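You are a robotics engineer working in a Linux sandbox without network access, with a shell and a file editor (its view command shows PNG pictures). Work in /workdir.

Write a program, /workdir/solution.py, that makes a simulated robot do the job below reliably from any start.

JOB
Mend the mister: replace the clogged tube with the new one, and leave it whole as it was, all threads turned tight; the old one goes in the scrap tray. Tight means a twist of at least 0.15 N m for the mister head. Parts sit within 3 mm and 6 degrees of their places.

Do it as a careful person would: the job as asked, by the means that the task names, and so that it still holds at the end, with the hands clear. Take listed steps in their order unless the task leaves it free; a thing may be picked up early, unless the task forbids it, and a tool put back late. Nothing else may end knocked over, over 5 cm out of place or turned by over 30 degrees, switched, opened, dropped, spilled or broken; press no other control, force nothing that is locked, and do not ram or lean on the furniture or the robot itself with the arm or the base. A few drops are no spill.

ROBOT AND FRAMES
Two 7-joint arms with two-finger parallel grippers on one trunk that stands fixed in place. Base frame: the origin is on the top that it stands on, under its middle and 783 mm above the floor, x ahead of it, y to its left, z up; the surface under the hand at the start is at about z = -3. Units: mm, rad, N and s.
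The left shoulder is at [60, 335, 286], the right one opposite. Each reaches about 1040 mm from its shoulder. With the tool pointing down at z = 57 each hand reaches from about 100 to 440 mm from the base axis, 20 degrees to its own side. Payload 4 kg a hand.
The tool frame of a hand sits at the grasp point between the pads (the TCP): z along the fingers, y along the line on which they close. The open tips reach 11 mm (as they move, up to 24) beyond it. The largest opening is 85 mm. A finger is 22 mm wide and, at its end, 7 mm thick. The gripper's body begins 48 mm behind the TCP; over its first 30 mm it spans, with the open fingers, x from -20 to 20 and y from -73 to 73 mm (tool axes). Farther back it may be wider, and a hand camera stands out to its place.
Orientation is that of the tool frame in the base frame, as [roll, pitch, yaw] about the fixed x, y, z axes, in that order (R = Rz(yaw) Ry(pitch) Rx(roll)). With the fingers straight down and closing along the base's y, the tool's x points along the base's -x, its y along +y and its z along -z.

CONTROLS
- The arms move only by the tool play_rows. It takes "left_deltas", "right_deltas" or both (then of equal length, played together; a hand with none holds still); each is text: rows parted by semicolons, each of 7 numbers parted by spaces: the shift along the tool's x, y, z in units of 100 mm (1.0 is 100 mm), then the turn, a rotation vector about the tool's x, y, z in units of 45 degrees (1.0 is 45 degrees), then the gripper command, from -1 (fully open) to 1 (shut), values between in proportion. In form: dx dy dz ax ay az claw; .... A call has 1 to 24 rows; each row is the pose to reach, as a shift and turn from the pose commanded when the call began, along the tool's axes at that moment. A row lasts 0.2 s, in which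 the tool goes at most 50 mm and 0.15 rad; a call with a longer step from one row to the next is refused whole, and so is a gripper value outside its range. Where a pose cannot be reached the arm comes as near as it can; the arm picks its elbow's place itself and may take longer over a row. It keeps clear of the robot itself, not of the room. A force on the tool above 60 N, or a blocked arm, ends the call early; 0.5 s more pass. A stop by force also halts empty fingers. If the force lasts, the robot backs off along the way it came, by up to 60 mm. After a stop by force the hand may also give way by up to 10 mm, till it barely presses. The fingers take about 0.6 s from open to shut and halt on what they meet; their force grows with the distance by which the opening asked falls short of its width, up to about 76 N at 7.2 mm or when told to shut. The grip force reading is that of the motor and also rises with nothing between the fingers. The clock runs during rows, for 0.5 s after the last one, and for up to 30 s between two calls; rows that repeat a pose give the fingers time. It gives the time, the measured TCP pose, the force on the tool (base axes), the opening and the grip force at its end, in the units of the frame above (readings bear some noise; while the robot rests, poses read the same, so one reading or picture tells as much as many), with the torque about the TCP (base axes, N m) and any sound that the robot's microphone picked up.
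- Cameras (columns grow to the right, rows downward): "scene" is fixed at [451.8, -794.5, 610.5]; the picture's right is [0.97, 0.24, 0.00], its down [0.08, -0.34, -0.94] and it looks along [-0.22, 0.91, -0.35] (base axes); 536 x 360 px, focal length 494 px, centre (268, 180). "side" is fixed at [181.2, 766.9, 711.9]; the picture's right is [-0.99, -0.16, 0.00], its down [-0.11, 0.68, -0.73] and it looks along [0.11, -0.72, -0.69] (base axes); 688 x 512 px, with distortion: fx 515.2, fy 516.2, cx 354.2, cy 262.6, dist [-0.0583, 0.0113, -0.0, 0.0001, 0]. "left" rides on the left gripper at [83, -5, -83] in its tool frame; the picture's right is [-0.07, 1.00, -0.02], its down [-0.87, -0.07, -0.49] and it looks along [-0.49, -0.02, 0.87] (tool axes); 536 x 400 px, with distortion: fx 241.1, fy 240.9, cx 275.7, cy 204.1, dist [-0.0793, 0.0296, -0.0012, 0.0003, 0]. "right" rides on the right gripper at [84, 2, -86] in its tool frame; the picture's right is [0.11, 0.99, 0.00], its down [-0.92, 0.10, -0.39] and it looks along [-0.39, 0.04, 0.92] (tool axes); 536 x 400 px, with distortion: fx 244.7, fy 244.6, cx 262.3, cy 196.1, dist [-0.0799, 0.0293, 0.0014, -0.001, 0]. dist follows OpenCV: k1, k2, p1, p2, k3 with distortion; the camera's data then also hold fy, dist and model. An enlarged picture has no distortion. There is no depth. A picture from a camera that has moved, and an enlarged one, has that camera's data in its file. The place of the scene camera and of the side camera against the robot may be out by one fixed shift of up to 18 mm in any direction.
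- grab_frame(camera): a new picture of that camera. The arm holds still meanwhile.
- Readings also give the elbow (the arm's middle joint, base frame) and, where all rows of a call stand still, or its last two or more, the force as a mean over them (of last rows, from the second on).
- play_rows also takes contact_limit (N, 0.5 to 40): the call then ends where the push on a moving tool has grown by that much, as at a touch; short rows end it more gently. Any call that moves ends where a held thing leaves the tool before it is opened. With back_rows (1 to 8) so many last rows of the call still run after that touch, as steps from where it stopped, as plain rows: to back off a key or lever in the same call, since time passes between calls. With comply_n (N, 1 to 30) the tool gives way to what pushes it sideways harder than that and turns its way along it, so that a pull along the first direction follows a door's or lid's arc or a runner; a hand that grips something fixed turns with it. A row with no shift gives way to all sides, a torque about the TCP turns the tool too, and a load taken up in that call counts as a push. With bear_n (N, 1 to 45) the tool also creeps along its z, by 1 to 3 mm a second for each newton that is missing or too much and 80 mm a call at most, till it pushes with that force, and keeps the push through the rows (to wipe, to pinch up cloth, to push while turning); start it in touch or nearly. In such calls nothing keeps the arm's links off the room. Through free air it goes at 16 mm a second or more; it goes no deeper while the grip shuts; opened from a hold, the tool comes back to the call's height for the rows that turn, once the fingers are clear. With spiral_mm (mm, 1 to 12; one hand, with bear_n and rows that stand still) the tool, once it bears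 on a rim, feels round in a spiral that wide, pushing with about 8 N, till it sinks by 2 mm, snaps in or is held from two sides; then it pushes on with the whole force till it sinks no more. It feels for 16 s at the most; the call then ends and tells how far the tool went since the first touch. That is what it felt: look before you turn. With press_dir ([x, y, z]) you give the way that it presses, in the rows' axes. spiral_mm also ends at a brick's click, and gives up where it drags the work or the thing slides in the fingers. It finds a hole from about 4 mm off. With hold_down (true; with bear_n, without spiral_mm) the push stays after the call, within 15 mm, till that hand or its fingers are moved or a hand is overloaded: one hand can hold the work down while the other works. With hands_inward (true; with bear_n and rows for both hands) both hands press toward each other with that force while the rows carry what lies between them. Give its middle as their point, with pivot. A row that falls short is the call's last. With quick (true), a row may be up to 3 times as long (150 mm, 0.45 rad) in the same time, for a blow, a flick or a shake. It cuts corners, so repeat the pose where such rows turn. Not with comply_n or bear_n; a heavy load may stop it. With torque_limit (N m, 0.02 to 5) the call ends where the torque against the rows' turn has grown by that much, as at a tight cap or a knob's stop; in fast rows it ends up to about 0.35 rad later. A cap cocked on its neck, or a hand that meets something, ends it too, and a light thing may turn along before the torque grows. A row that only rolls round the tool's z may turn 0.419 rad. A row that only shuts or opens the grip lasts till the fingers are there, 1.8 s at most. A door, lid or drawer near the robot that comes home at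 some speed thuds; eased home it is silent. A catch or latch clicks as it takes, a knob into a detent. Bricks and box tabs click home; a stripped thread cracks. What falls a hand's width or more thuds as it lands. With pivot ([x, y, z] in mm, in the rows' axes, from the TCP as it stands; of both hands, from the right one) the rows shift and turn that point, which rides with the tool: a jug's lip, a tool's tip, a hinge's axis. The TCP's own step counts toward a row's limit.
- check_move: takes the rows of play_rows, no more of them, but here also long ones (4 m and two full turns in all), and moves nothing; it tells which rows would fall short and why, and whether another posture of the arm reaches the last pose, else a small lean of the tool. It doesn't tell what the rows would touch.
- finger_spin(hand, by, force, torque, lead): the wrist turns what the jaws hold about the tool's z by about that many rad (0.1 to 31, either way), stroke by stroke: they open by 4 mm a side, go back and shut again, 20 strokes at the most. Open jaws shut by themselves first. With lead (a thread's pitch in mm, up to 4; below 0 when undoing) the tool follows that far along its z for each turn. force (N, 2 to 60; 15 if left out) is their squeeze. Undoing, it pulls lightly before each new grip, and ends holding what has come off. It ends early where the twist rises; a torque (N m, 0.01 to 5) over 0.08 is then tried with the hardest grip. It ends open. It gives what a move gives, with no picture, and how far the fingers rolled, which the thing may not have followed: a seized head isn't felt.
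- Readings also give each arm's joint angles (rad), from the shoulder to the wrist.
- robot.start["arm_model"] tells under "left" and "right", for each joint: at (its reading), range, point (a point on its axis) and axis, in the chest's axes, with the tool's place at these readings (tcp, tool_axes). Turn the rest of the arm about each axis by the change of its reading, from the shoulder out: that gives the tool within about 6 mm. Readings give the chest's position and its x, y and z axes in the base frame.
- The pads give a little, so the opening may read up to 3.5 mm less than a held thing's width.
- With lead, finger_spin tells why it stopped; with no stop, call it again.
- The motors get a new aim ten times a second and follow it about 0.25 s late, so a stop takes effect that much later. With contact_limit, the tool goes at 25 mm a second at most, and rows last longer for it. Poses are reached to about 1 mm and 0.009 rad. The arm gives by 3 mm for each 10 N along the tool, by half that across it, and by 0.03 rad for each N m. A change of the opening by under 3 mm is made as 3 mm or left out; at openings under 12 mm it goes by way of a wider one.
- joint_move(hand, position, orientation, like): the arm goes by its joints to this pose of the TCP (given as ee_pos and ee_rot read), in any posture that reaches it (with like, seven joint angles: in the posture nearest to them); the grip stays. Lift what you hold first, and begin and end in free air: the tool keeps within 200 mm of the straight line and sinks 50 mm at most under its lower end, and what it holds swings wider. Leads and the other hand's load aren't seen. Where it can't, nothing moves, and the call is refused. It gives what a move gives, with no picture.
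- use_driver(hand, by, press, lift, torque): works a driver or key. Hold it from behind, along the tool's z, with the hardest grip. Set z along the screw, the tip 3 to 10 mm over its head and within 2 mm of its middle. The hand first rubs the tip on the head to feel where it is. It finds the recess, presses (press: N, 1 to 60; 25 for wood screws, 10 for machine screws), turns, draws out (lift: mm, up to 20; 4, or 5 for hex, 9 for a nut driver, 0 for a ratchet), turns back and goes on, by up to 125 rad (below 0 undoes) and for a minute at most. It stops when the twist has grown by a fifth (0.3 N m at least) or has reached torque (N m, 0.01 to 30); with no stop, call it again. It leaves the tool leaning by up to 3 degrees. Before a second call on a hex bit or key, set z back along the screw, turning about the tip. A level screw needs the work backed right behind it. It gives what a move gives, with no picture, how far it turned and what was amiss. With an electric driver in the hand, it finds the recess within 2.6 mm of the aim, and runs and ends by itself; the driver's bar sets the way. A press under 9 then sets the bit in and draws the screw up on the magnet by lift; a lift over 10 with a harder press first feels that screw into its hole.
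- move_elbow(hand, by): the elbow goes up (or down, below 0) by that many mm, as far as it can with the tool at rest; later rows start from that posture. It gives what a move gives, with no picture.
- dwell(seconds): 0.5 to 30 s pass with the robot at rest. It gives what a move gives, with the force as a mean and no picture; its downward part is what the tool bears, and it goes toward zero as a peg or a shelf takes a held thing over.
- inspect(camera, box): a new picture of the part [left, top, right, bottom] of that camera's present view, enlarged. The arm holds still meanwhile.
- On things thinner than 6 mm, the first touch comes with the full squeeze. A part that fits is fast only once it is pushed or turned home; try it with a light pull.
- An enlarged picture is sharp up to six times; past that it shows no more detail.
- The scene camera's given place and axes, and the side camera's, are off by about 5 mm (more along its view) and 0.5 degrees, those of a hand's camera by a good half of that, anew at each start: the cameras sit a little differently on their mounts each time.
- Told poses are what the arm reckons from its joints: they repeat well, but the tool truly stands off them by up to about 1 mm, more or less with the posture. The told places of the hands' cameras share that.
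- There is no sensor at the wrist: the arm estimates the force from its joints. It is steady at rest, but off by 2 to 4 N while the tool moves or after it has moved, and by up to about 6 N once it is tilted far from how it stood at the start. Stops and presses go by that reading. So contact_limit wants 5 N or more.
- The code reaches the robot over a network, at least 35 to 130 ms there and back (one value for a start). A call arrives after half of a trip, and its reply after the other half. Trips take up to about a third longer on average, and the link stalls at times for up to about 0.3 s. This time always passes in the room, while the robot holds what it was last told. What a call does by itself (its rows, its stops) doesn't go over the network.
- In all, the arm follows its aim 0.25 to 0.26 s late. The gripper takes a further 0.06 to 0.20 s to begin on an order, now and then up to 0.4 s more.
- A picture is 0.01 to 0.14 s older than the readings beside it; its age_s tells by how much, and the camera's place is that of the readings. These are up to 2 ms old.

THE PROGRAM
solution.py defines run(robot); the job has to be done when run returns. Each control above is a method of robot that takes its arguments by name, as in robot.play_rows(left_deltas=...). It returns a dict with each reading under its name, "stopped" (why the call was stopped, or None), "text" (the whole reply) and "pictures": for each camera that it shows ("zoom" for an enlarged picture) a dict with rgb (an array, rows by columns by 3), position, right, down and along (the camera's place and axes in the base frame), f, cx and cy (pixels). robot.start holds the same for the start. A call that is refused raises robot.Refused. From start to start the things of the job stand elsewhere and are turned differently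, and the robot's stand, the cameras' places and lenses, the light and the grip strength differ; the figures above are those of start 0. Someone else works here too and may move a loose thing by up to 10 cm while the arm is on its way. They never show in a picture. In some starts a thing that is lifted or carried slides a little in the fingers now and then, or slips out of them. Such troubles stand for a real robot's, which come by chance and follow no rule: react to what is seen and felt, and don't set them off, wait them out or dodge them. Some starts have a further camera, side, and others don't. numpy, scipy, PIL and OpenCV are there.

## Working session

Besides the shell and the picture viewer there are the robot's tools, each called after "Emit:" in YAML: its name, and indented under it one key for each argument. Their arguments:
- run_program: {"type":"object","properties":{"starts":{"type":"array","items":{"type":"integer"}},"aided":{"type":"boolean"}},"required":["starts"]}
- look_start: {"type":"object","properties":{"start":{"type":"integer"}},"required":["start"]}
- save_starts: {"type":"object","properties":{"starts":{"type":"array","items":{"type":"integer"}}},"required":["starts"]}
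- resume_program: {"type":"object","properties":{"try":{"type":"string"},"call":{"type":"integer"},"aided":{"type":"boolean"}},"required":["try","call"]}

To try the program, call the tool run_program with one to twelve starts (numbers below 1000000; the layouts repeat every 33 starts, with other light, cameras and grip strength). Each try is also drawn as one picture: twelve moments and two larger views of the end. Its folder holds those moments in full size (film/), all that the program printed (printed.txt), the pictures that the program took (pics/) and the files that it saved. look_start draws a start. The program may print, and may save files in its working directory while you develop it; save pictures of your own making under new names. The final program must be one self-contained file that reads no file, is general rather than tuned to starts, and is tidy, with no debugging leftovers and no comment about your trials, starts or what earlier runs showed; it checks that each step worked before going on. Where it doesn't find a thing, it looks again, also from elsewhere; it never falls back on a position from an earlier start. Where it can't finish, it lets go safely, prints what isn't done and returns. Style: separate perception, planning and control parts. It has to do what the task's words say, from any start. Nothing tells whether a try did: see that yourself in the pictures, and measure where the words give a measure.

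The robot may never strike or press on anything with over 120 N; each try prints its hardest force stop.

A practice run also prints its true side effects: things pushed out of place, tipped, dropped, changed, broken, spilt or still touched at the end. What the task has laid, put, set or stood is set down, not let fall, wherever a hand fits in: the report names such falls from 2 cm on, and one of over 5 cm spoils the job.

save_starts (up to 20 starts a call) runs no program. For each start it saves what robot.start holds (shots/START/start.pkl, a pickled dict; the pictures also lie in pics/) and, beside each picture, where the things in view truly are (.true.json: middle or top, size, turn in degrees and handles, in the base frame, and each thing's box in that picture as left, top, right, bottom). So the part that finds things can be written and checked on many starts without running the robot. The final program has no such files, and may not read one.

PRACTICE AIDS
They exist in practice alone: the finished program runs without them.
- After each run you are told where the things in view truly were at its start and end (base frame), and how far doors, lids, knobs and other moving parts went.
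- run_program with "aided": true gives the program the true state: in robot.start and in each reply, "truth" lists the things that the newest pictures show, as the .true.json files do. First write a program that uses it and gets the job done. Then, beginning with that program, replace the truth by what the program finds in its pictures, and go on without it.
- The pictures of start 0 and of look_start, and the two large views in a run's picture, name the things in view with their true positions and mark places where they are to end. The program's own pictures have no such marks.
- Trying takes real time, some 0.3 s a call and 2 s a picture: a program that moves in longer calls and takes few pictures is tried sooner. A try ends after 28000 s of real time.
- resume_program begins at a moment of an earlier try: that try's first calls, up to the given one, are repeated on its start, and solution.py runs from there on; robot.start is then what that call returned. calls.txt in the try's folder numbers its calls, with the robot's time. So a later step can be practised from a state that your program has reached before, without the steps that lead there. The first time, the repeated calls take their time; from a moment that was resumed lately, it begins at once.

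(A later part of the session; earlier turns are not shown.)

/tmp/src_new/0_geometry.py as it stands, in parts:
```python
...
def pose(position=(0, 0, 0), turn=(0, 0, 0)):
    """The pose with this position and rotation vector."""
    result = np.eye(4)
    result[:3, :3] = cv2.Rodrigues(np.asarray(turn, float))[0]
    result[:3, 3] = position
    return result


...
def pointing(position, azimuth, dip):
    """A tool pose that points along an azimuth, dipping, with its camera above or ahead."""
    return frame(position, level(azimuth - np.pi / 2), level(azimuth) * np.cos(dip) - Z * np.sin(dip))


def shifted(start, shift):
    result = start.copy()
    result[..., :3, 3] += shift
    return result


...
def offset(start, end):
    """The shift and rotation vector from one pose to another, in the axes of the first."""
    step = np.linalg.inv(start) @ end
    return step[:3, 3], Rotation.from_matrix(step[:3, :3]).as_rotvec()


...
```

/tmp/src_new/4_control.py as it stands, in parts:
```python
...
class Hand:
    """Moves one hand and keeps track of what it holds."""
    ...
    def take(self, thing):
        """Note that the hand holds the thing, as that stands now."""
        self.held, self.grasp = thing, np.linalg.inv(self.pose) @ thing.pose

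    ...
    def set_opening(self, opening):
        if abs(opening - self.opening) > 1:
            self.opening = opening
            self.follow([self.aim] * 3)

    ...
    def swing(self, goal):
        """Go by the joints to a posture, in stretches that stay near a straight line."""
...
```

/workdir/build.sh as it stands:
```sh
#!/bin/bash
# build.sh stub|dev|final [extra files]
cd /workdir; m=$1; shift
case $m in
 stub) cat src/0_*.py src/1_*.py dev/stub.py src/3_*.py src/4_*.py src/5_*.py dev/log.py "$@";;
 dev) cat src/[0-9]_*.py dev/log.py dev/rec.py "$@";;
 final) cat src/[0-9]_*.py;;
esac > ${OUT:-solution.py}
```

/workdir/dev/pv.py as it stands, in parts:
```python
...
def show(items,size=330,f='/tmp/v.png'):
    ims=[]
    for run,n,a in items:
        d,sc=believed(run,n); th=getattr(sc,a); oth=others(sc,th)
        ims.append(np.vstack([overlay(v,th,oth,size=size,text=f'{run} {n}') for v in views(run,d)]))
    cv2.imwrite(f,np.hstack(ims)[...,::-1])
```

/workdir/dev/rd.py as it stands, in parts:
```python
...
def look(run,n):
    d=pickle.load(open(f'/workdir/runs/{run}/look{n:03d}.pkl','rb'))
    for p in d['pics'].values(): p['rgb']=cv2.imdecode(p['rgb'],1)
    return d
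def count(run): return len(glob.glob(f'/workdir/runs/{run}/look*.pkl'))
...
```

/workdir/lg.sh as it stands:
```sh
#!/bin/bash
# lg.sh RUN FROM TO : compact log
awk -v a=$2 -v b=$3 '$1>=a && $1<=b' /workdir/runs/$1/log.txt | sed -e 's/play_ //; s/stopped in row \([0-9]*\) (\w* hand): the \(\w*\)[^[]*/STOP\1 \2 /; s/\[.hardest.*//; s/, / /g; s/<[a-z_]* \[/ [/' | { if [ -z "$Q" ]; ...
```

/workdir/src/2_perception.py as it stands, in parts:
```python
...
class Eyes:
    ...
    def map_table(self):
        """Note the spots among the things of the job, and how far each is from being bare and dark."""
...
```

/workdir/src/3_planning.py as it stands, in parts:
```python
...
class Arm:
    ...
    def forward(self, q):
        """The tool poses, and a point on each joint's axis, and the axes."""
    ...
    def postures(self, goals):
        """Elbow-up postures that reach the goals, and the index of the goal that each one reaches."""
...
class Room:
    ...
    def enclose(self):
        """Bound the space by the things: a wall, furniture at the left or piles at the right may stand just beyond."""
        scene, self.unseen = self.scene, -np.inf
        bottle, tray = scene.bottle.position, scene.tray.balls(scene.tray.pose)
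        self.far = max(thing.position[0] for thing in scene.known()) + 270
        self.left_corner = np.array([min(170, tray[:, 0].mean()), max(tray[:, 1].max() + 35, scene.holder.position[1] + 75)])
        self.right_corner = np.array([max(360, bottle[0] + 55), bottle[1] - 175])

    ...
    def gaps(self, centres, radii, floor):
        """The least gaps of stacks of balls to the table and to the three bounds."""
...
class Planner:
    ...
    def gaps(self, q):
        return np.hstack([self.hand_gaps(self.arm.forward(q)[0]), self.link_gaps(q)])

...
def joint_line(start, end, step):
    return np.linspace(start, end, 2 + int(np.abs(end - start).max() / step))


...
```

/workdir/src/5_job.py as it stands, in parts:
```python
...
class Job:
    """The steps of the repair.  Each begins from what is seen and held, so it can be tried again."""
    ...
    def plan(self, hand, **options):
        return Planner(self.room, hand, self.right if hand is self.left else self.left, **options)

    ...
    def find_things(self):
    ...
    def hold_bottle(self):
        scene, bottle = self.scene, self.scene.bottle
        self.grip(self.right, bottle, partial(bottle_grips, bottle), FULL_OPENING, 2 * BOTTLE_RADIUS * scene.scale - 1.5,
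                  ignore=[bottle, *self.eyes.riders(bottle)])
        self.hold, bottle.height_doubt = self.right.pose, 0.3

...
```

Emit:
run_program:
  starts: [0,3,5,22]
  aided: true

```text
start 0: the program ran to its end; ended at 432 s after 220 calls; force stops 0; side effects: none; picture: runs/020_start0/film.png
truly, at the start (base frame, mm): mister bottle middle [310.0, 132.0, 66.0], turned 161.0 degrees; new tube middle [378.0, 268.0, 78.0], turned -28.0 degrees; mister head middle [295.0, 134.0, 154.0], turned -5.0 degrees; scrap top [297.0, 335.0, 1.0], turned -116.0 degrees; tube holder middle [378.0, 268.0, 43.0], turned -114.0 degrees; scrap tray middle [297.0, 335.0, 13.0], turned -116.0 degrees; iron rest middle [287.0, -99.0, 11.0], turned -99.0 degrees; lid middle [756.0, 572.0, 382.0], turned -115.0 degrees; lint roller middle [549.0, 742.0, 141.0], turned -121.0 degrees; white napkin middle [600.0, 168.0, -2.0], its own corners [[439.0, 373.0, -2.0], [403.0, 27.0, -2.0], [743.0, -21.0, -1.0], [780.0, 324.0, -2.0]], 100% lying open
truly, at the end (base frame, mm): mister bottle middle [309.0, 131.0, 66.0], turned 164.0 degrees; new tube middle [309.0, 131.0, 82.0], turned -55.0 degrees; mister head middle [216.0, 355.0, 14.0], turned -18.0 degrees; clogged tube middle [298.0, 341.0, 12.0], turned 157.0 degrees; scrap top [297.0, 335.0, 1.0], turned -116.0 degrees; iron rest middle [287.0, -99.0, 11.0], turned -99.0 degrees; tube holder middle [373.0, 266.0, 43.0], turned -114.0 degrees; scrap tray middle [297.0, 335.0, 13.0], turned -116.0 degrees; cream shawl middle [547.0, -329.0, 82.0], its own corners [[452.0, -157.0, 80.0], [399.0, -461.0, 81.0], [405.0, -460.0, 86.0], [456.0, -159.0, 86.0]], 28% lying open; maroon wrap middle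 [522.0, -343.0, 63.0], its own corners [[437.0, -154.0, 58.0], [379.0, -510.0, 59.0], [385.0, -504.0, 64.0], [442.0, -157.0, 63.0]], 29% lying open; green scarf middle [517.0, -340.0, 50.0], its own corners [[432.0, -153.0, 46.0], [375.0, -493.0, 47.0], [381.0, -492.0, 49.0], [437.0, -155.0, 49.0]], 28% lying open
DROP L mister head at [308. 135. 171.] call 63
Trying to take the head off: the mister head slipped out of the fingers.
DROP L clogged tube at [308. 134.  61.] call 79
Trying to put the clogged tube in the scrap tray: the clogged tube slipped out of the fingers.
DROP H clogged tube at [331. 401.  79.] call 105
Trying to put the clogged tube in the scrap tray: the clogged tube slipped out of the fingers.
DROP L new tube at [377. 268.  86.] call 122
Trying to put the new tube in: the new tube slipped out of the fingers.
DROP H new tube at [309. 132. 149.] call 149
Trying to put the new tube in: the new tube slipped out of the fingers.
Trying to screw the head on tight: there is no room to grip the mister head.
Trying to screw the head on tight: there is no room to grip the mister head.
Trying to screw the head on tight: there is no room to grip the mister head.
Trying to screw the head on tight: there is no room to grip the mister head.
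Trying to screw the head on tight: there is no room to grip the mister head.
Trying to screw the head on tight: there is no room to grip the mister head.
Not done: screw the head on tight; let go of the bottle.

start 3: the program ran to its end; ended at 563 s after 268 calls; force stops 0; side effects: the hand isn't clear of ms tube; picture: runs/020_start3/film.png
truly, at the start (base frame, mm): mister bottle middle [340.0, 193.0, 55.0], turned -178.0 degrees; new tube middle [283.0, 321.0, 67.0], turned -46.0 degrees; mister head middle [327.0, 189.0, 136.0], turned 16.0 degrees; scrap top [188.0, 323.0, -3.0], turned -84.0 degrees; iron rest middle [324.0, -101.0, 6.0], turned -81.0 degrees; tube holder middle [283.0, 321.0, 35.0], turned -126.0 degrees; white napkin middle [540.0, 249.0, -7.0], its own corners [[323.0, 394.0, -6.0], [396.0, 55.0, -7.0], [734.0, 113.0, -6.0], [663.0, 453.0, -6.0]], 100% lying open; scrap tray middle [188.0, 323.0, 7.0], turned -84.0 degrees; cream shawl middle [643.0, -240.0, 78.0], its own corners [[499.0, -105.0, 76.0], [543.0, -411.0, 76.0], [548.0, -408.0, 82.0], [504.0, -106.0, 82.0]], 28% lying open; maroon wrap middle [623.0, -261.0, 58.0], its own corners [[484.0, -107.0, 54.0], [538.0, -463.0, 55.0], [542.0, -456.0, 59.0], [489.0, -108.0, 59.0]], 29% lying open; green scarf middle [617.0, -259.0, 45.0], its own corners [[478.0, -107.0, 42.0], [530.0, -449.0, 43.0], [535.0, -446.0, 45.0], [484.0, -108.0, 44.0]], 28% lying open
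truly, at the end (base frame, mm): mister bottle middle [338.0, 178.0, 55.0], turned -22.0 degrees; new tube middle [338.0, 177.0, 71.0], turned 37.0 degrees; mister head middle [426.0, 350.0, 23.0], turned 158.0 degrees; clogged tube middle [188.0, 335.0, 7.0], turned 6.0 degrees; scrap top [188.0, 323.0, -3.0], turned -84.0 degrees; tube holder middle [284.0, 322.0, 35.0], turned -126.0 degrees; white napkin middle [540.0, 249.0, -7.0], its own corners [[324.0, 394.0, -6.0], [396.0, 55.0, -7.0], [734.0, 113.0, -6.0], [663.0, 453.0, -6.0]], 100% lying open; scrap tray middle [188.0, 323.0, 7.0], turned -84.0 degrees; iron rest middle [324.0, -101.0, 6.0], turned -81.0 degrees; laundry detergent middle [590.0, 654.0, 252.0], turned -94.0 degrees; lint roller middle [366.0, 748.0, 135.0], turned -15.0 degrees
DROP L mister head at [341. 193. 133.] call 60
Trying to take the head off: the mister head slipped out of the fingers.
DROP H mister head at [386. 283.  39.] call 82
Trying to take the head off: the mister head slipped out of the fingers.
DROP L clogged tube at [339. 188.  74.] call 102
Trying to put the clogged tube in the scrap tray: the clogged tube slipped out of the fingers.
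DROP H clogged tube at [182. 401.  72.] call 128
Trying to put the clogged tube in the scrap tray: the clogged tube slipped out of the fingers.
DROP L new tube at [284. 320.  65.] call 144
Trying to put the new tube in: the new tube slipped out of the fingers.
DROP H new tube at [339. 185. 133.] call 167
Trying to put the new tube in: the new tube slipped out of the fingers.
DROP L mister head at [379. 280.  48.] call 209
Trying to screw the head on tight: the mister head slipped out of the fingers.
DROP H mister head at [338. 182. 151.] call 233
Trying to screw the head on tight: the mister head slipped out of the fingers.
Trying to screw the head on tight: there is no room to grip the mister head.
Trying to screw the head on tight: joint_move was refused: it found no way there; nothing moved.
Trying to screw the head on tight: joint_move was refused: it found no way there; nothing moved.
Trying to screw the head on tight: joint_move was refused: it found no way there; nothing moved.
Not done: screw the head on tight; let go of the bottle.

start 5: the program ran to its end; ended at 534 s after 252 calls; force stops 0; side effects: none; picture: runs/020_start5/film.png
truly, at the start (base frame, mm): mister bottle middle [236.0, 219.0, 53.0], turned -177.0 degrees; new tube middle [232.0, 483.0, 64.0], turned 33.0 degrees; mister head middle [238.0, 232.0, 130.0], turned -100.0 degrees; scrap top [154.0, 427.0, -4.0], turned -90.0 degrees; iron rest middle [273.0, 4.0, 4.0], turned -82.0 degrees; lid middle [502.0, 781.0, 376.0], turned -43.0 degrees; cream shawl middle [589.0, -140.0, 77.0], its own corners [[447.0, -3.0, 75.0], [486.0, -310.0, 75.0], [491.0, -307.0, 81.0], [452.0, -4.0, 81.0]], 28% lying open; maroon wrap middle [569.0, -161.0, 57.0], its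 own corners [[433.0, -5.0, 53.0], [481.0, -362.0, 54.0], [485.0, -355.0, 58.0], [438.0, -6.0, 58.0]], 29% lying open; green scarf middle [563.0, -159.0, 44.0], its own corners [[427.0, -5.0, 41.0], [472.0, -347.0, 42.0], [477.0, -344.0, 44.0], [433.0, -6.0, 43.0]], 28% lying open; laundry detergent middle [502.0, 781.0, 251.0], turned -43.0 degrees; striped towel middle [582.0, -158.0, 30.0], its own corners [[431.0, 1.0, 26.0], [479.0, -350.0, 27.0], [484.0, -350.0, 32.0], [437.0, 0.0, 32.0]], 27% lying open; lint roller middle [329.0, 821.0, 135.0], turned -61.0 degrees; navy towel middle [593.0, -146.0, 6.0], its own corners [[445.0, 10.0, 2.0], [492.0, -332.0, 2.0], [498.0, -331.0, 9.0], [451.0, 9.0, 9.0]], 28% lying open; tube holder middle [232.0, 483.0, 33.0], turned -78.0 degrees; peg basket middle [403.0, 874.0, 576.0], turned -82.0 degrees
truly, at the end (base frame, mm): mister bottle middle [236.0, 216.0, 53.0], turned -59.0 degrees; new tube middle [236.0, 215.0, 67.0], turned 70.0 degrees; mister head middle [282.0, 407.0, 20.0], turned -97.0 degrees; clogged tube middle [146.0, 447.0, 5.0], turned 1.0 degrees; scrap top [154.0, 427.0, -4.0], turned -90.0 degrees; tube holder middle [235.0, 483.0, 33.0], turned -78.0 degrees; iron rest middle [273.0, 4.0, 4.0], turned -82.0 degrees; scrap tray middle [154.0, 427.0, 6.0], turned -90.0 degrees; white napkin middle [494.0, 350.0, -8.0], its own corners [[280.0, 499.0, -7.0], [347.0, 159.0, -8.0], [686.0, 211.0, -7.0], [621.0, 552.0, -7.0]], 100% lying open; lint roller middle [329.0, 821.0, 135.0], turned -61.0 degrees; green scarf middle [563.0, -159.0, 44.0], its own corners [[427.0, -5.0, 41.0], [472.0, -347.0, 42.0], [477.0, -344.0, 44.0], [433.0, -6.0, 43.0]], 28% lying open; maroon wrap middle [569.0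, -161.0, 57.0], its own corners [[433.0, -5.0, 53.0], [481.0, -362.0, 54.0], [485.0, -355.0, 58.0], [438.0, -6.0, 58.0]], 29% lying open; cream shawl middle [589.0, -140.0, 77.0], its own corners [[447.0, -3.0, 75.0], [486.0, -310.0, 75.0], [491.0, -307.0, 81.0], [452.0, -4.0, 81.0]], 28% lying open
DROP L mister head at [236. 220. 133.] call 71
Trying to take the head off: the mister head slipped out of the fingers.
DROP H mister head at [280. 399.  39.] call 94
Trying to take the head off: the mister head slipped out of the fingers.
DROP L clogged tube at [237. 219.  54.] call 110
Trying to put the clogged tube in the scrap tray: the clogged tube slipped out of the fingers.
DROP H clogged tube at [153. 505.  70.] call 134
Trying to put the clogged tube in the scrap tray: the clogged tube slipped out of the fingers.
DROP L new tube at [233. 484. 116.] call 153
Trying to put the new tube in: the new tube slipped out of the fingers.
DROP H new tube at [235. 217. 129.] call 176
Trying to put the new tube in: the new tube slipped out of the fingers.
DROP L mister head at [279. 394.  54.] call 220
Trying to screw the head on tight: the mister head slipped out of the fingers.
Trying to screw the head on tight: joint_move was refused: it found no way there; nothing moved.
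Trying to screw the head on tight: joint_move was refused: it found no way there; nothing moved.
Trying to screw the head on tight: joint_move was refused: it found no way there; nothing moved.
Trying to screw the head on tight: joint_move was refused: it found no way there; nothing moved.
Trying to screw the head on tight: joint_move was refused: it found no way there; nothing moved.
Not done: screw the head on tight; let go of the bottle.

start 22: the program ran to its end; ended at 212 s after 79 calls; force stops 0; side effects: none; picture: runs/020_start22/film.png
truly, at the start (base frame, mm): mister bottle middle [204.0, 414.0, 57.0], turned -179.0 degrees; new tube middle [223.0, 558.0, 68.0], turned 26.0 degrees; mister head middle [199.0, 401.0, 135.0], turned 71.0 degrees; scrap top [113.0, 582.0, 1.0], turned -83.0 degrees; cream shawl middle [558.0, 5.0, 82.0], its own corners [[420.0, 145.0, 79.0], [452.0, -162.0, 80.0], [457.0, -159.0, 86.0], [425.0, 144.0, 85.0]], 28% lying open; maroon wrap middle [538.0, -15.0, 62.0], its own corners [[405.0, 144.0, 57.0], [446.0, -214.0, 58.0], [450.0, -207.0, 63.0], [410.0, 142.0, 63.0]], 29% lying open; green scarf middle [532.0, -13.0, 49.0], its own corners [[399.0, 144.0, 46.0], [438.0, -199.0, 47.0], [443.0, -196.0, 49.0], [405.0, 143.0, 48.0]], 28% lying open; striped towel middle [552.0, -12.0, 35.0], its own corners [[404.0, 150.0, 31.0], [444.0, -202.0, 32.0], [449.0, -202.0, 37.0], [410.0, 148.0, 36.0]], 27% lying open; iron rest middle [245.0, 156.0, 9.0], turned -84.0 degrees; navy towel middle [562.0, -1.0, 10.0], its own corners [[418.0, 158.0, 7.0], [458.0, -184.0, 7.0], [463.0, -184.0, 13.0], [424.0, 157.0, 14.0]], 28% lying open; tube holder middle [223.0, 558.0, 37.0], turned -44.0 degrees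; white napkin middle [474.0, 498.0, -3.0], its own corners [[264.0, 651.0, -3.0], [323.0, 309.0, -3.0], [663.0, 354.0, -2.0], [605.0, 697.0, -3.0]], 100% lying open
truly, at the end (base frame, mm): mister bottle middle [204.0, 415.0, 57.0], turned -179.0 degrees; new tube middle [223.0, 558.0, 68.0], turned 26.0 degrees; mister head middle [194.0, 393.0, 143.0], turned 60.0 degrees; scrap top [113.0, 582.0, 1.0], turned -83.0 degrees; iron rest middle [245.0, 156.0, 9.0], turned -84.0 degrees; tube holder middle [223.0, 558.0, 37.0], turned -44.0 degrees; scrap tray middle [113.0, 582.0, 12.0], turned -83.0 degrees; white napkin middle [474.0, 498.0, -3.0], its own corners [[264.0, 651.0, -3.0], [323.0, 309.0, -3.0], [663.0, 354.0, -2.0], [605.0, 697.0, -3.0]], 100% lying open
DROP L mister head at [203. 413. 140.] call 63
Trying to take the head off: the mister head slipped out of the fingers.
Trying to take the head off: there is no room to grip the mister head.
Trying to take the head off: there is no room to grip the mister head.
Trying to take the head off: there is no room to grip the mister head.
Trying to take the head off: there is no room to grip the mister head.
Trying to take the head off: there is no room to grip the mister head.
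Not done: take the head off; put the clogged tube in the scrap tray; put the new tube in; screw the head on tight; let go of the bottle.
```

```bash
cd /workdir && Q=1 W=200 ./lg.sh 020_start5 212 252; echo; Q=1 W=200 ./lg.sh 020_start3 234 268; grep -n joint_move runs/020_start5/calls.txt | tail -2 | cut -c1-400; grep -c REFUSED runs/01[2-9]*/log.txt | grep -v ":0"
```

```text
212 t 424.3 joint swing<travel<_t [] L [271.5 338.0 96.7] F [-0.2 0.8 -1.9] Mz -0.2 0.18 w 48.4 q [0.6 0.6 -0.3 2.4 -2.3 -1.0 -0.0]  
213 t 425.1 move<settle<go [1] L [271.7 337.9 96.5] F [0.0 0.8 -1.9] Mz -0.19 0.19 w 48.4 q [0.6 0.6 -0.3 2.4 -2.3 -1.0 -0.0]  
216 t 426.4 move<settle<reach [1] L [270.7 337.4 96.3] F [-0.6 0.3 -2.1] Mz -0.28 0.17 w 48.4 q [0.6 0.6 -0.3 2.4 -2.3 -1.0 -0.0]  
217 t 429.6 feel<_f<grip [13 8.0] L [277.1 382.8 49.3] F [-2.7 0.8 -0.7] Mz -0.47 0.17 w 48.4 q [0.6 0.8 -0.1 2.5 -1.9 -0.8 -0.3]  
218 t 431.2 set_opening<grip<pick [3] L [277.1 382.7 49.4] F [-2.7 0.6 -0.8] Mz -0.48 0.18 w 22.8 q [0.6 0.8 -0.1 2.5 -1.9 -0.8 -0.3]  
219 t 433.3 feel<_f<pick [8 40.0] L [277.1 382.9 65.7] F [-1.4 2.1 -1.1] Mz -0.43 0.19 w 22.8 q [0.6 0.7 -0.2 2.5 -2.0 -0.8 -0.2]  
220 t 435.7 feel<_f<pick [9 12] L [277.3 382.9 109.5] F [-1.1 1.1 -2.2] Mz -0.32 0.18 w 22.8 q [0.6 0.6 -0.2 2.5 -2.2 -0.9 0.0]  
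221 t 437.1 set_opening<_drop<_f [3] L [277.3 382.8 109.4] F [-1.3 1.0 -2.1] Mz -0.34 0.18 w 31.2 q [0.6 0.6 -0.2 2.5 -2.2 -0.9 -0.0]  
222 t 438.6 set_opening<_drop<_f [3] L [277.3 382.8 109.4] F [-1.3 1.0 -2.2] Mz -0.35 0.2 w 0.0 q [0.6 0.6 -0.2 2.5 -2.2 -0.9 -0.0]  
223 t 439.6 feel<_f<pick [2 12] L [277.6 382.8 115.6] F [-1.8 0.2 -1.8] Mz -0.37 0.18 w 0.0 q [0.6 0.6 -0.2 2.5 -2.2 -0.9 0.0]  
226 t 461.8 joint swing<travel<_t [] L [428.9 181.7 241.0] F [-0.3 2.7 0.5] Mz -0.11 0.21 w 0.0 q [0.3 -0.0 0.0 2.4 -0.8 0.3 -0.2]  
227 t 465.8 joint swing<travel<_t [] L [277.6 382.5 329.9] F [1.0 -1.3 -1.7] Mz -0.04 0.2 w 0.0 q [-0.2 -0.2 0.0 2.0 0.0 1.4 0.2]  
228 t 466.6 move<settle<go [1] L [277.7 382.4 329.8] F [1.0 -1.1 -1.8] Mz -0.05 0.22 w 0.0 q [-0.2 -0.2 0.0 2.0 0.0 1.4 0.2]  
231 t 498.3 set_opening<grip<pick [3] L [277.9 382.5 329.8] F [1.4 -1.0 -1.0] Mz -0.11 0.19 w 48.4 q [-0.2 -0.2 0.0 2.0 0.0 1.4 0.2]  
232 t 501.9 joint swing<travel<_t [] L [383.1 226.9 278.1] F [0.5 2.0 0.7] Mz -0.18 0.22 w 48.4 q [0.1 -0.2 0.0 2.4 -0.6 0.5 -0.0]  
233 t 505.2 joint swing<travel<_t [] L [446.4 210.7 151.0] F [0.6 1.3 0.9] Mz -0.08 0.22 w 48.4 q [0.1 0.3 -0.3 2.4 -1.4 -0.1 0.6]  
234 t 508.5 joint swing<travel<_t [] L [273.1 336.1 96.1] F [-1.0 0.5 -1.0] Mz -0.28 0.2 w 48.4 q [0.6 0.6 -0.3 2.4 -2.3 -1.0 -0.0]  
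235 t 509.3 move<settle<go [1] L [272.9 336.4 96.0] F [-1.1 0.2 -0.8] Mz -0.27 0.22 w 48.4 q [0.6 0.6 -0.3 2.4 -2.3 -1.0 -0.0]  
238 t 510.7 move<settle<reach [1] L [272.2 336.0 96.1] F [-0.8 1.3 -1.5] Mz -0.28 0.24 w 48.0 q [0.6 0.6 -0.3 2.4 -2.3 -1.0 -0.0]  
239 t 513.9 feel<_f<grip [13 8.0] L [278.0 381.8 49.9] F [-1.9 -0.5 -0.4] Mz -0.28 0.21 w 48.4 q [0.6 0.8 -0.2 2.5 -2.0 -0.8 -0.3]  
240 t 515.5 set_opening<grip<pick [3] L [278.0 381.7 50.1] F [-2.0 -0.2 -0.3] Mz -0.27 0.2 w 22.8 q [0.6 0.8 -0.2 2.5 -2.0 -0.8 -0.3]  
241 t 517.6 feel<_f<pick [8 40.0] L [278.3 381.1 66.1] F [-1.8 1.6 -2.0] Mz -0.42 0.21 w 22.8 q [0.6 0.7 -0.2 2.5 -2.0 -0.8 -0.2]  
242 t 520.2 feel<_f<pick [10 12] L [278.3 381.3 115.0] F [-1.7 1.8 -2.7] Mz -0.49 0.21 w 22.8 q [0.5 0.6 -0.2 2.5 -2.2 -0.9 0.0]  
243 joint_move ['swing' 'travel' '_t' 'go'] REFUSED joint_move was refused: it found no way there; nothing moved
243 joint_move ['swing' 'travel' '_t' 'go'] REFUSED joint_move was refused: it found no way there; nothing moved
243 joint_move ['swing' 'travel' '_t' 'go'] REFUSED joint_move was refused: it found no way there; nothing moved
243 joint_move ['swing' 'travel' '_t' 'go'] REFUSED joint_move was refused: it found no way there; nothing moved
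243 joint_move ['swing' 'travel' '_t' 'go'] REFUSED joint_move was refused: it found no way there; nothing moved
243 t 527.8 feel<_f<give_up [24 8.0] L [278.4 381.8 49.9] F [-1.0 1.5 -1.2] Mz -0.33 0.24 w 22.8 q [0.9 0.8 0.3 2.5 -2.1 -0.5 -0.0] STOP15 force ["stopped in row 15 (left hand): the force on the tool 
244 t 529.4 set_opening<release<let_go [3] L [278.4 381.8 49.9] F [-1.0 1.4 -1.9] Mz -0.35 0.22 w 43.2 q [0.9 0.8 0.3 2.5 -2.1 -0.5 -0.0]  
245 t 530.5 move<let_go<give_up [3] L [275.9 363.5 107.6] F [-1.3 1.5 -1.6] Mz -0.33 0.22 w 43.2 q [0.9 0.6 0.2 2.5 -2.4 -0.8 0.2]  
246 t 532.1 set_opening<release<clear_hands [3] R [237.1 211.6 65.9] F [2.4 0.4 -2.4] Mz 0.2 -0.31 w 85.2 q [0.7 1.2 -0.1 2.1 0.9 -1.3 0.2]  
247 t 533.9 move<clear_hands<give_up [6] R [249.1 147.1 74.4] F [0.8 2.4 -2.6] Mz -0.01 -0.32 w 85.2 q [0.6 1.2 -0.1 2.2 1.1 -1.4 0.3]  

234 t 447.0 set_opening<_drop<_l [3] L [339.0 181.2 212.2] F [-1.1 -0.3 -0.4] Mz 0.18 0.38 w 32.1 q [0.7 0.2 0.2 2.0 -0.0 1.0 -2.7]  ['heard: thud']
235 t 448.6 set_opening<_drop<_l [3] L [339.0 181.2 212.2] F [-1.1 -0.4 -0.4] Mz 0.19 0.37 w 0.0 q [0.7 0.2 0.2 2.0 -0.0 1.0 -2.7]  
236 t 450.6 feel<_f<lower [7 8.0] L [339.1 180.9 182.5] F [-0.7 -1.2 -0.9] Mz 0.27 0.39 w 0.0 q [0.6 0.2 0.2 2.1 -0.0 0.9 -2.7]  
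239 t 470.0 set_opening<grip<pick [3] L [339.0 181.0 182.6] F [-0.7 -1.2 -0.9] Mz 0.29 0.37 w 48.4 q [0.6 0.2 0.2 2.1 -0.0 0.9 -2.7]  
240 t 471.4 set_opening<release<clear_hands [3] R [338.5 187.6 68.6] F [1.7 -1.9 -0.4] Mz 0.36 0.28 w 85.3 q [0.8 1.2 -0.1 2.2 0.5 -1.5 0.2]  
241 t 473.2 move<clear_hands<stand_back [6] R [321.8 124.9 77.1] F [1.8 -1.2 -1.6] Mz 0.26 0.29 w 85.3 q [0.7 1.2 -0.1 2.4 0.6 -1.7 0.3]  
242 t 477.3 joint swing<travel<_t [] R [361.2 31.7 180.0] F [1.1 -0.4 1.0] Mz 0.15 0.28 w 85.3 q [0.2 0.6 -0.1 2.2 1.7 -1.0 -0.6]  
243 t 479.0 joint swing<travel<_t [] R [300.5 -39.9 298.5] F [2.4 -1.5 0.9] Mz 0.33 0.28 w 85.3 q [0.0 0.3 -0.0 2.3 1.9 -1.3 -0.6]  
244 t 479.8 move<settle<go [1] R [300.4 -39.4 298.4] F [2.6 -1.7 0.7] Mz 0.33 0.29 w 85.3 q [0.0 0.3 -0.0 2.3 1.9 -1.3 -0.6]  
245 t 487.6 joint swing<travel<_t [] L [290.3 260.0 328.7] F [-0.4 -1.5 -0.8] Mz 0.17 0.3 w 48.4 q [0.3 -0.2 0.0 1.9 0.0 1.4 -0.3]  
246 t 488.3 move<settle<go [1] L [290.3 260.1 328.5] F [-0.5 -1.6 -0.8] Mz 0.17 0.31 w 48.4 q [0.3 -0.2 0.0 1.9 0.0 1.4 -0.3]  
249 t 522.0 joint swing<travel<_t [] L [271.9 74.3 257.8] F [1.6 -4.0 -0.7] Mz 0.07 0.3 w 48.4 q [0.4 -0.2 -0.0 2.4 -1.0 0.6 0.2]  
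250 t 526.2 joint swing<travel<_t [] L [266.2 61.7 125.6] F [1.0 -1.5 -1.6] Mz 0.15 0.29 w 48.4 q [0.8 0.2 -0.3 2.4 -2.1 -0.3 0.4]  
251 t 529.2 joint swing<travel<_t [] L [236.9 212.2 87.8] F [-2.6 0.6 -1.8] Mz -0.04 0.31 w 48.4 q [1.4 0.8 -0.0 2.2 -2.5 -1.0 0.1]  
252 t 530.0 move<settle<go [1] L [236.9 212.4 87.7] F [-2.6 0.7 -1.8] Mz -0.04 0.3 w 48.4 q [1.4 0.8 -0.0 2.2 -2.5 -1.0 0.1]  
255 t 532.2 move<settle<reach [1] L [236.9 211.2 86.7] F [-0.7 1.0 -2.5] Mz 0.02 0.3 w 48.4 q [1.4 0.8 -0.0 2.2 -2.5 -1.1 0.0]  
256 t 535.4 feel<_f<grip [13 8.0] L [265.5 255.5 49.8] F [-1.8 -0.1 -1.6] Mz 0.09 0.3 w 48.4 q [1.4 0.9 0.1 2.3 -2.3 -0.8 -0.1]  
257 t 537.0 set_opening<grip<pick [3] L [265.5 255.7 49.8] F [-1.4 -0.1 -1.0] Mz 0.11 0.31 w 35.1 q [1.4 0.9 0.1 2.3 -2.3 -0.8 -0.1]  
258 t 539.2 feel<_f<pick [8 40.0] L [265.9 255.4 65.7] F [-1.7 3.1 -3.9] Mz -0.26 0.28 w 35.1 q [1.4 0.9 0.1 2.4 -2.3 -0.9 -0.0]  
259 t 541.8 feel<_f<pick [10 12] L [265.0 255.1 114.3] F [-2.1 0.9 -1.5] Mz -0.25 0.31 w 35.1 q [1.4 0.7 0.0 2.4 -2.4 -1.0 0.1]  
260 t 545.4 joint swing<travel<_t [] L [302.3 242.4 216.3] F [-3.0 0.8 -3.2] Mz -0.17 0.31 w 35.1 q [1.4 0.5 0.1 2.3 -2.3 -1.3 0.3]  
261 t 547.3 joint swing<travel<_t [] L [411.5 344.5 229.7] F [-2.7 1.2 -2.3] Mz -0.17 0.32 w 35.1 q [1.2 0.5 0.5 2.4 -1.9 -1.0 0.7]  
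262 joint_move ['swing' 'swing' 'travel' '_t'] REFUSED joint_move was refused: it found no way there; nothing moved
262 joint_move ['swing' 'travel' '_t' 'go'] REFUSED joint_move was refused: it found no way there; nothing moved
262 joint_move ['swing' 'travel' '_t' 'go'] REFUSED joint_move was refused: it found no way there; nothing moved
262 t 556.6 feel<_f<give_up [24 8.0] L [411.3 344.3 111.3] F [-1.7 1.8 -0.8] Mz -0.07 0.29 w 35.1 q [1.2 0.9 0.4 2.4 -1.7 -0.8 0.2]  
263 t 559.9 feel<_f<give_up [24 8.0] L [411.5 344.7 58.2] F [-0.4 5.0 1.4] Mz -0.15 0.28 w 35.1 q [1.1 1.1 0.4 2.4 -1.7 -0.8 0.0] STOP13 force ["stopped in row 13 (left hand): the force on the tool ch
264 t 561.5 set_opening<release<let_go [3] L [411.3 344.4 58.0] F [-0.8 3.1 -1.3] Mz -0.13 0.28 w 55.6 q [1.1 1.1 0.4 2.4 -1.7 -0.7 0.0]  
265 t 562.6 move<let_go<give_up [3] L [397.5 326.0 108.8] F [-3.0 2.0 -2.7] Mz -0.25 0.28 w 55.6 q [1.2 0.9 0.4 2.4 -1.8 -0.8 0.2]  
233:233 505.2 s joint_move
234:234 508.5 s joint_move
```

```bash
cd /workdir && for s in 0 3 5 22; do echo == $s; grep "mister head" runs/020_start$s/see.txt | grep "head\*" | tail -3 | sed 's/bottle\*1[^|]*| holder\*1[^|]*| tray\*1[^|]*|//' | cut -c1-200; done; python - <<'E'
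import sys; sys.path.insert(0,'dev')
from pv import *
show([(f'020_start{s}',count(f'020_start{s}'),'head') for s in (0,3,5,22)],size=300)
E
```

```text
== 0
L27 c207 locat mister head True 1s |  head*1 0.50/193 d0.3 E3.0
L28 c213 locat mister head True 1s |  head*1 0.50/193 d0.2 E3.1
L29 c220 locat mister head True 1s |  head*1 0.50/192 d0.3 E3.1
== 3
L34 c238 locat mister head True 17s |  head*1 0.07/255 | head*14 0.10/322 | head*12 0.82/255 new E1.0
L35 c248 locat mister head True 1s |  head*1 0.75/175 d1.7 E1.4
L36 c254 locat mister head True 1s |  head*1 0.78/235 d1.3 E2.1
== 5
L31 c225 locat mister head False 17s |  head*1 0.08/335 | head*14 0.17/283 | head*12 0.16/299
L32 c230 locat mister head True 29s |  head*1 0.09/480 | head*14 0.15/383 | head*12 0.70/192 new E2.4
L33 c237 locat mister head True 1s |  head*1 0.77/191 d0.9 E2.3
== 22
L8 c68 locat mister head True 21s |  head*1 0.10/484 | head*14 0.35/321 | head*12 0.32/50 new E5.0
L9 c73 locat mister head True 20s |  head*1 0.32/367 | head*15 0.23/321 | head*12 0.21/117 d7.3 E5.3
L10 c77 locat mister head True 0s |  head*1 0.40/386 d7.0 E2.3
```

View /tmp/v.png

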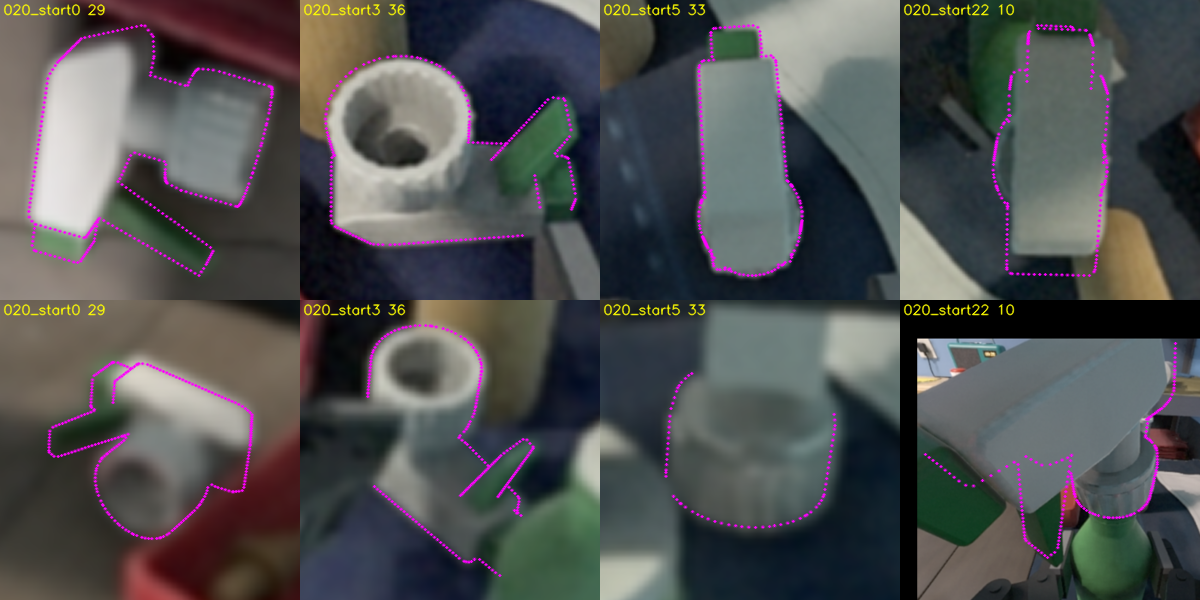

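```bash
cd /workdir && cat > dev/mkresume.py <<'E'
"""mkresume.py RUN LOOK STEP [held] : writes /tmp/resume.py, which restores the job's state from a recorded look"""
import sys; sys.path.insert(0,'/workdir/dev')
from rd import *
run,n,step=sys.argv[1],int(sys.argv[2]),sys.argv[3]; d=look(run,n)
held=sys.argv[4] if len(sys.argv)>4 else None
st=dict(belief={k:v.tolist() for k,v in d['belief'].items()},scale=float(d['scale']),tray=d['tray'].tolist(),table=float(d['table']),cal=[c.tolist() for c in d['cal']])
open('/tmp/resume.py','w').write(f'''

# ===== resume (development)
_ST = {st!r}
_init = Job.__init__
def _restored(self, robot):
    _init(self, robot); sc = self.scene
    sc.scale, sc.tray.scale, sc.table = _ST['scale'], np.array(_ST['tray']), _ST['table']
    for t in (sc.bottle, sc.holder, sc.tray, *sc.parts):
        t.pose = np.array(_ST['belief'][t.name]) if t.name in _ST['belief'] else None
    for c, v in zip(self.eyes.calibrations.values(), _ST['cal']): c += [np.array(v)] * 3
    sc.bottle.height_doubt = 0.3
    if self.right.width < 70: self.right.take(sc.bottle); self.right.opening = 0; self.hold = self.right.pose
    for t in sc.parts:
        if t.name == {held!r}: t.pose = shifted(t.pose, 65 * Z); self.left.take(t); self.left.opening = 0
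    self.eyes.count = 0; self.eyes.map_table(); self.eyes.readings = None; sc.spot_flaws *= 0; self.room.enclose()
    for name in ('find_things', 'hold_bottle', 'park_head', 'scrap_old_tube', 'fit_new_tube', 'screw_head_on'):
        if name == {step!r}: break
        setattr(self, name, partial(delattr, self, name))
Job.__init__ = _restored
''')
E
cat > /tmp/probe.py <<'E'

_swing = Hand.swing
def _probing(self, goal):
    try: _swing(self, goal)
    except Trouble as e:
        if 'refused' not in str(e): raise
        print('q', self.q.round(2), 'goal', goal.round(2))
        line = joint_line(self.q, goal, 0.25); tools = self.arm.forward(line)[0]
        print(tools[:, :3, 3].round().tolist())
        rows = "; ".join(" ".join(f"{v:.4f}" for v in (*s / 100, *t / (np.pi / 4), 1)) for s, t in (offset(self.aim, p) for p in tools[1:]))
        print(self.link.robot.check_move(left_deltas=rows)['text'][:500])
        for k, q in enumerate(line[1:]):
            try: _swing(self, q); print(k, 'ok', np.abs(self.q - q).max().round(2), end='; ')
            except Trouble as e: print(k, str(e)[-45:], end='; ')
        raise SystemExit
Hand.swing = _probing
E
python dev/mkresume.py 020_start5 33 screw_head_on "mister head" && ./build.sh dev /tmp/resume.py /tmp/probe.py
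```

```text
(no output)
```

Emit:
resume_program:
  try: "020_start5"
  call: 242

```text
start 5: the program ran to its end; ended at 699 s after 83 calls; force stops 0; side effects: none; picture: runs/021_start5/film.png
truly, at the start (base frame, mm): mister bottle middle [236.0, 219.0, 53.0], turned -177.0 degrees; new tube middle [232.0, 483.0, 64.0], turned 33.0 degrees; mister head middle [238.0, 232.0, 130.0], turned -100.0 degrees; scrap top [154.0, 427.0, -4.0], turned -90.0 degrees; iron rest middle [273.0, 4.0, 4.0], turned -82.0 degrees; lid middle [502.0, 781.0, 376.0], turned -43.0 degrees; cream shawl middle [589.0, -140.0, 77.0], its own corners [[447.0, -3.0, 75.0], [486.0, -310.0, 75.0], [491.0, -307.0, 81.0], [452.0, -4.0, 81.0]], 28% lying open; maroon wrap middle [569.0, -161.0, 57.0], its own corners [[433.0, -5.0, 53.0], [481.0, -362.0, 54.0], [485.0, -355.0, 58.0], [438.0, -6.0, 58.0]], 29% lying open; green scarf middle [563.0, -159.0, 44.0], its own corners [[427.0, -5.0, 41.0], [472.0, -347.0, 42.0], [477.0, -344.0, 44.0], [433.0, -6.0, 43.0]], 28% lying open; laundry detergent middle [502.0, 781.0, 251.0], turned -43.0 degrees; striped towel middle [582.0, -158.0, 30.0], its own corners [[431.0, 1.0, 26.0], [479.0, -350.0, 27.0], [484.0, -350.0, 32.0], [437.0, 0.0, 32.0]], 27% lying open; lint roller middle [329.0, 821.0, 135.0], turned -61.0 degrees; navy towel middle [593.0, -146.0, 6.0], its own corners [[445.0, 10.0, 2.0], [492.0, -332.0, 2.0], [498.0, -331.0, 9.0], [451.0, 9.0, 9.0]], 28% lying open; tube holder middle [232.0, 483.0, 33.0], turned -78.0 degrees; peg basket middle [403.0, 874.0, 576.0], turned -82.0 degrees
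truly, at the end (base frame, mm): mister bottle middle [237.0, 217.0, 53.0], turned -64.0 degrees; new tube middle [237.0, 217.0, 67.0], turned 68.0 degrees; mister head middle [231.0, 229.0, 130.0], turned -65.0 degrees; clogged tube middle [146.0, 447.0, 5.0], turned 1.0 degrees; scrap top [154.0, 427.0, -4.0], turned -90.0 degrees; iron rest middle [273.0, 4.0, 4.0], turned -82.0 degrees; scrap tray middle [154.0, 427.0, 6.0], turned -90.0 degrees; white napkin middle [494.0, 350.0, -8.0], its own corners [[280.0, 499.0, -7.0], [347.0, 159.0, -8.0], [686.0, 211.0, -7.0], [621.0, 552.0, -7.0]], 100% lying open; tube holder middle [235.0, 483.0, 33.0], turned -78.0 degrees; green scarf middle [563.0, -159.0, 44.0], its own corners [[427.0, -5.0, 41.0], [472.0, -347.0, 42.0], [477.0, -344.0, 44.0], [433.0, -6.0, 43.0]], 28% lying open; maroon wrap middle [569.0, -161.0, 57.0], its own corners [[433.0, -5.0, 53.0], [481.0, -362.0, 54.0], [485.0, -355.0, 58.0], [438.0, -6.0, 58.0]], 29% lying open; cream shawl middle [589.0, -140.0, 77.0], its own corners [[447.0, -3.0, 75.0], [486.0, -310.0, 75.0], [491.0, -307.0, 81.0], [452.0, -4.0, 81.0]], 28% lying open
Done: the new tube is in, the head is tight and the clogged tube lies in the scrap tray.
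```

```bash
cd /workdir && cat > /tmp/probe.py <<'E'

def run(robot):
    j = Job(robot); j.find_things(); j.hold_bottle(); left = j.left; arm = left.arm
    rng = np.random.default_rng(1); rec = []
    left.set_opening(30)
    while len(rec) < 260:
        P = j.plan(left)
        goals = np.array([pointing((rng.uniform(130, 450), rng.uniform(200, 520), rng.uniform(90, 300)), rng.uniform(0, 7), rng.uniform(0.5, 1.57)) @ pose(turn=Z * rng.uniform(0, 7)) for _ in range(6)])
        q, _ = arm.postures(goals)
        if not len(q): continue
        q = q[P.gaps(q).min(1) > 12]
        if not len(q): continue
        way = P.way(q[rng.integers(len(q))])
        if way is None: continue
        for w in way[1:]:
            a = left.q
            try: left.swing(w); rec.append((a, w, left.q, ''))
            except Trouble as e: rec.append((a, w, left.q, str(e))); break
    pickle.dump(rec, open('rec.pkl', 'wb'))
    print(sum(bool(r[3]) for r in rec), set(r[3] for r in rec))
E
./build.sh dev /tmp/probe.py
```

```text
(no output)
```

Emit:
run_program:
  starts: [5]
  aided: true

```text
start 5: the program ran to its end; ended at 1412 s after 341 calls; force stops 0; side effects: ms bottle is still touched; picture: runs/022_start5/film.png
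truly, at the start (base frame, mm): mister bottle middle [236.0, 219.0, 53.0], turned -177.0 degrees; new tube middle [232.0, 483.0, 64.0], turned 33.0 degrees; mister head middle [238.0, 232.0, 130.0], turned -100.0 degrees; scrap top [154.0, 427.0, -4.0], turned -90.0 degrees; iron rest middle [273.0, 4.0, 4.0], turned -82.0 degrees; lid middle [502.0, 781.0, 376.0], turned -43.0 degrees; cream shawl middle [589.0, -140.0, 77.0], its own corners [[447.0, -3.0, 75.0], [486.0, -310.0, 75.0], [491.0, -307.0, 81.0], [452.0, -4.0, 81.0]], 28% lying open; maroon wrap middle [569.0, -161.0, 57.0], its own corners [[433.0, -5.0, 53.0], [481.0, -362.0, 54.0], [485.0, -355.0, 58.0], [438.0, -6.0, 58.0]], 29% lying open; green scarf middle [563.0, -159.0, 44.0], its own corners [[427.0, -5.0, 41.0], [472.0, -347.0, 42.0], [477.0, -344.0, 44.0], [433.0, -6.0, 43.0]], 28% lying open; laundry detergent middle [502.0, 781.0, 251.0], turned -43.0 degrees; striped towel middle [582.0, -158.0, 30.0], its own corners [[431.0, 1.0, 26.0], [479.0, -350.0, 27.0], [484.0, -350.0, 32.0], [437.0, 0.0, 32.0]], 27% lying open; lint roller middle [329.0, 821.0, 135.0], turned -61.0 degrees; navy towel middle [593.0, -146.0, 6.0], its own corners [[445.0, 10.0, 2.0], [492.0, -332.0, 2.0], [498.0, -331.0, 9.0], [451.0, 9.0, 9.0]], 28% lying open; tube holder middle [232.0, 483.0, 33.0], turned -78.0 degrees; peg basket middle [403.0, 874.0, 576.0], turned -82.0 degrees
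truly, at the end (base frame, mm): mister bottle middle [235.0, 220.0, 53.0], turned 177.0 degrees; new tube middle [232.0, 483.0, 64.0], turned 33.0 degrees; mister head middle [239.0, 233.0, 130.0], turned -106.0 degrees; scrap top [154.0, 427.0, -4.0], turned -90.0 degrees; iron rest middle [273.0, 4.0, 4.0], turned -82.0 degrees; scrap tray middle [154.0, 427.0, 6.0], turned -90.0 degrees; tube holder middle [232.0, 483.0, 33.0], turned -78.0 degrees; white napkin middle [494.0, 350.0, -8.0], its own corners [[280.0, 499.0, -7.0], [347.0, 159.0, -8.0], [686.0, 211.0, -7.0], [621.0, 552.0, -7.0]], 100% lying open
4 {'', 'joint_move was refused: it found no way there; nothing moved'}
```

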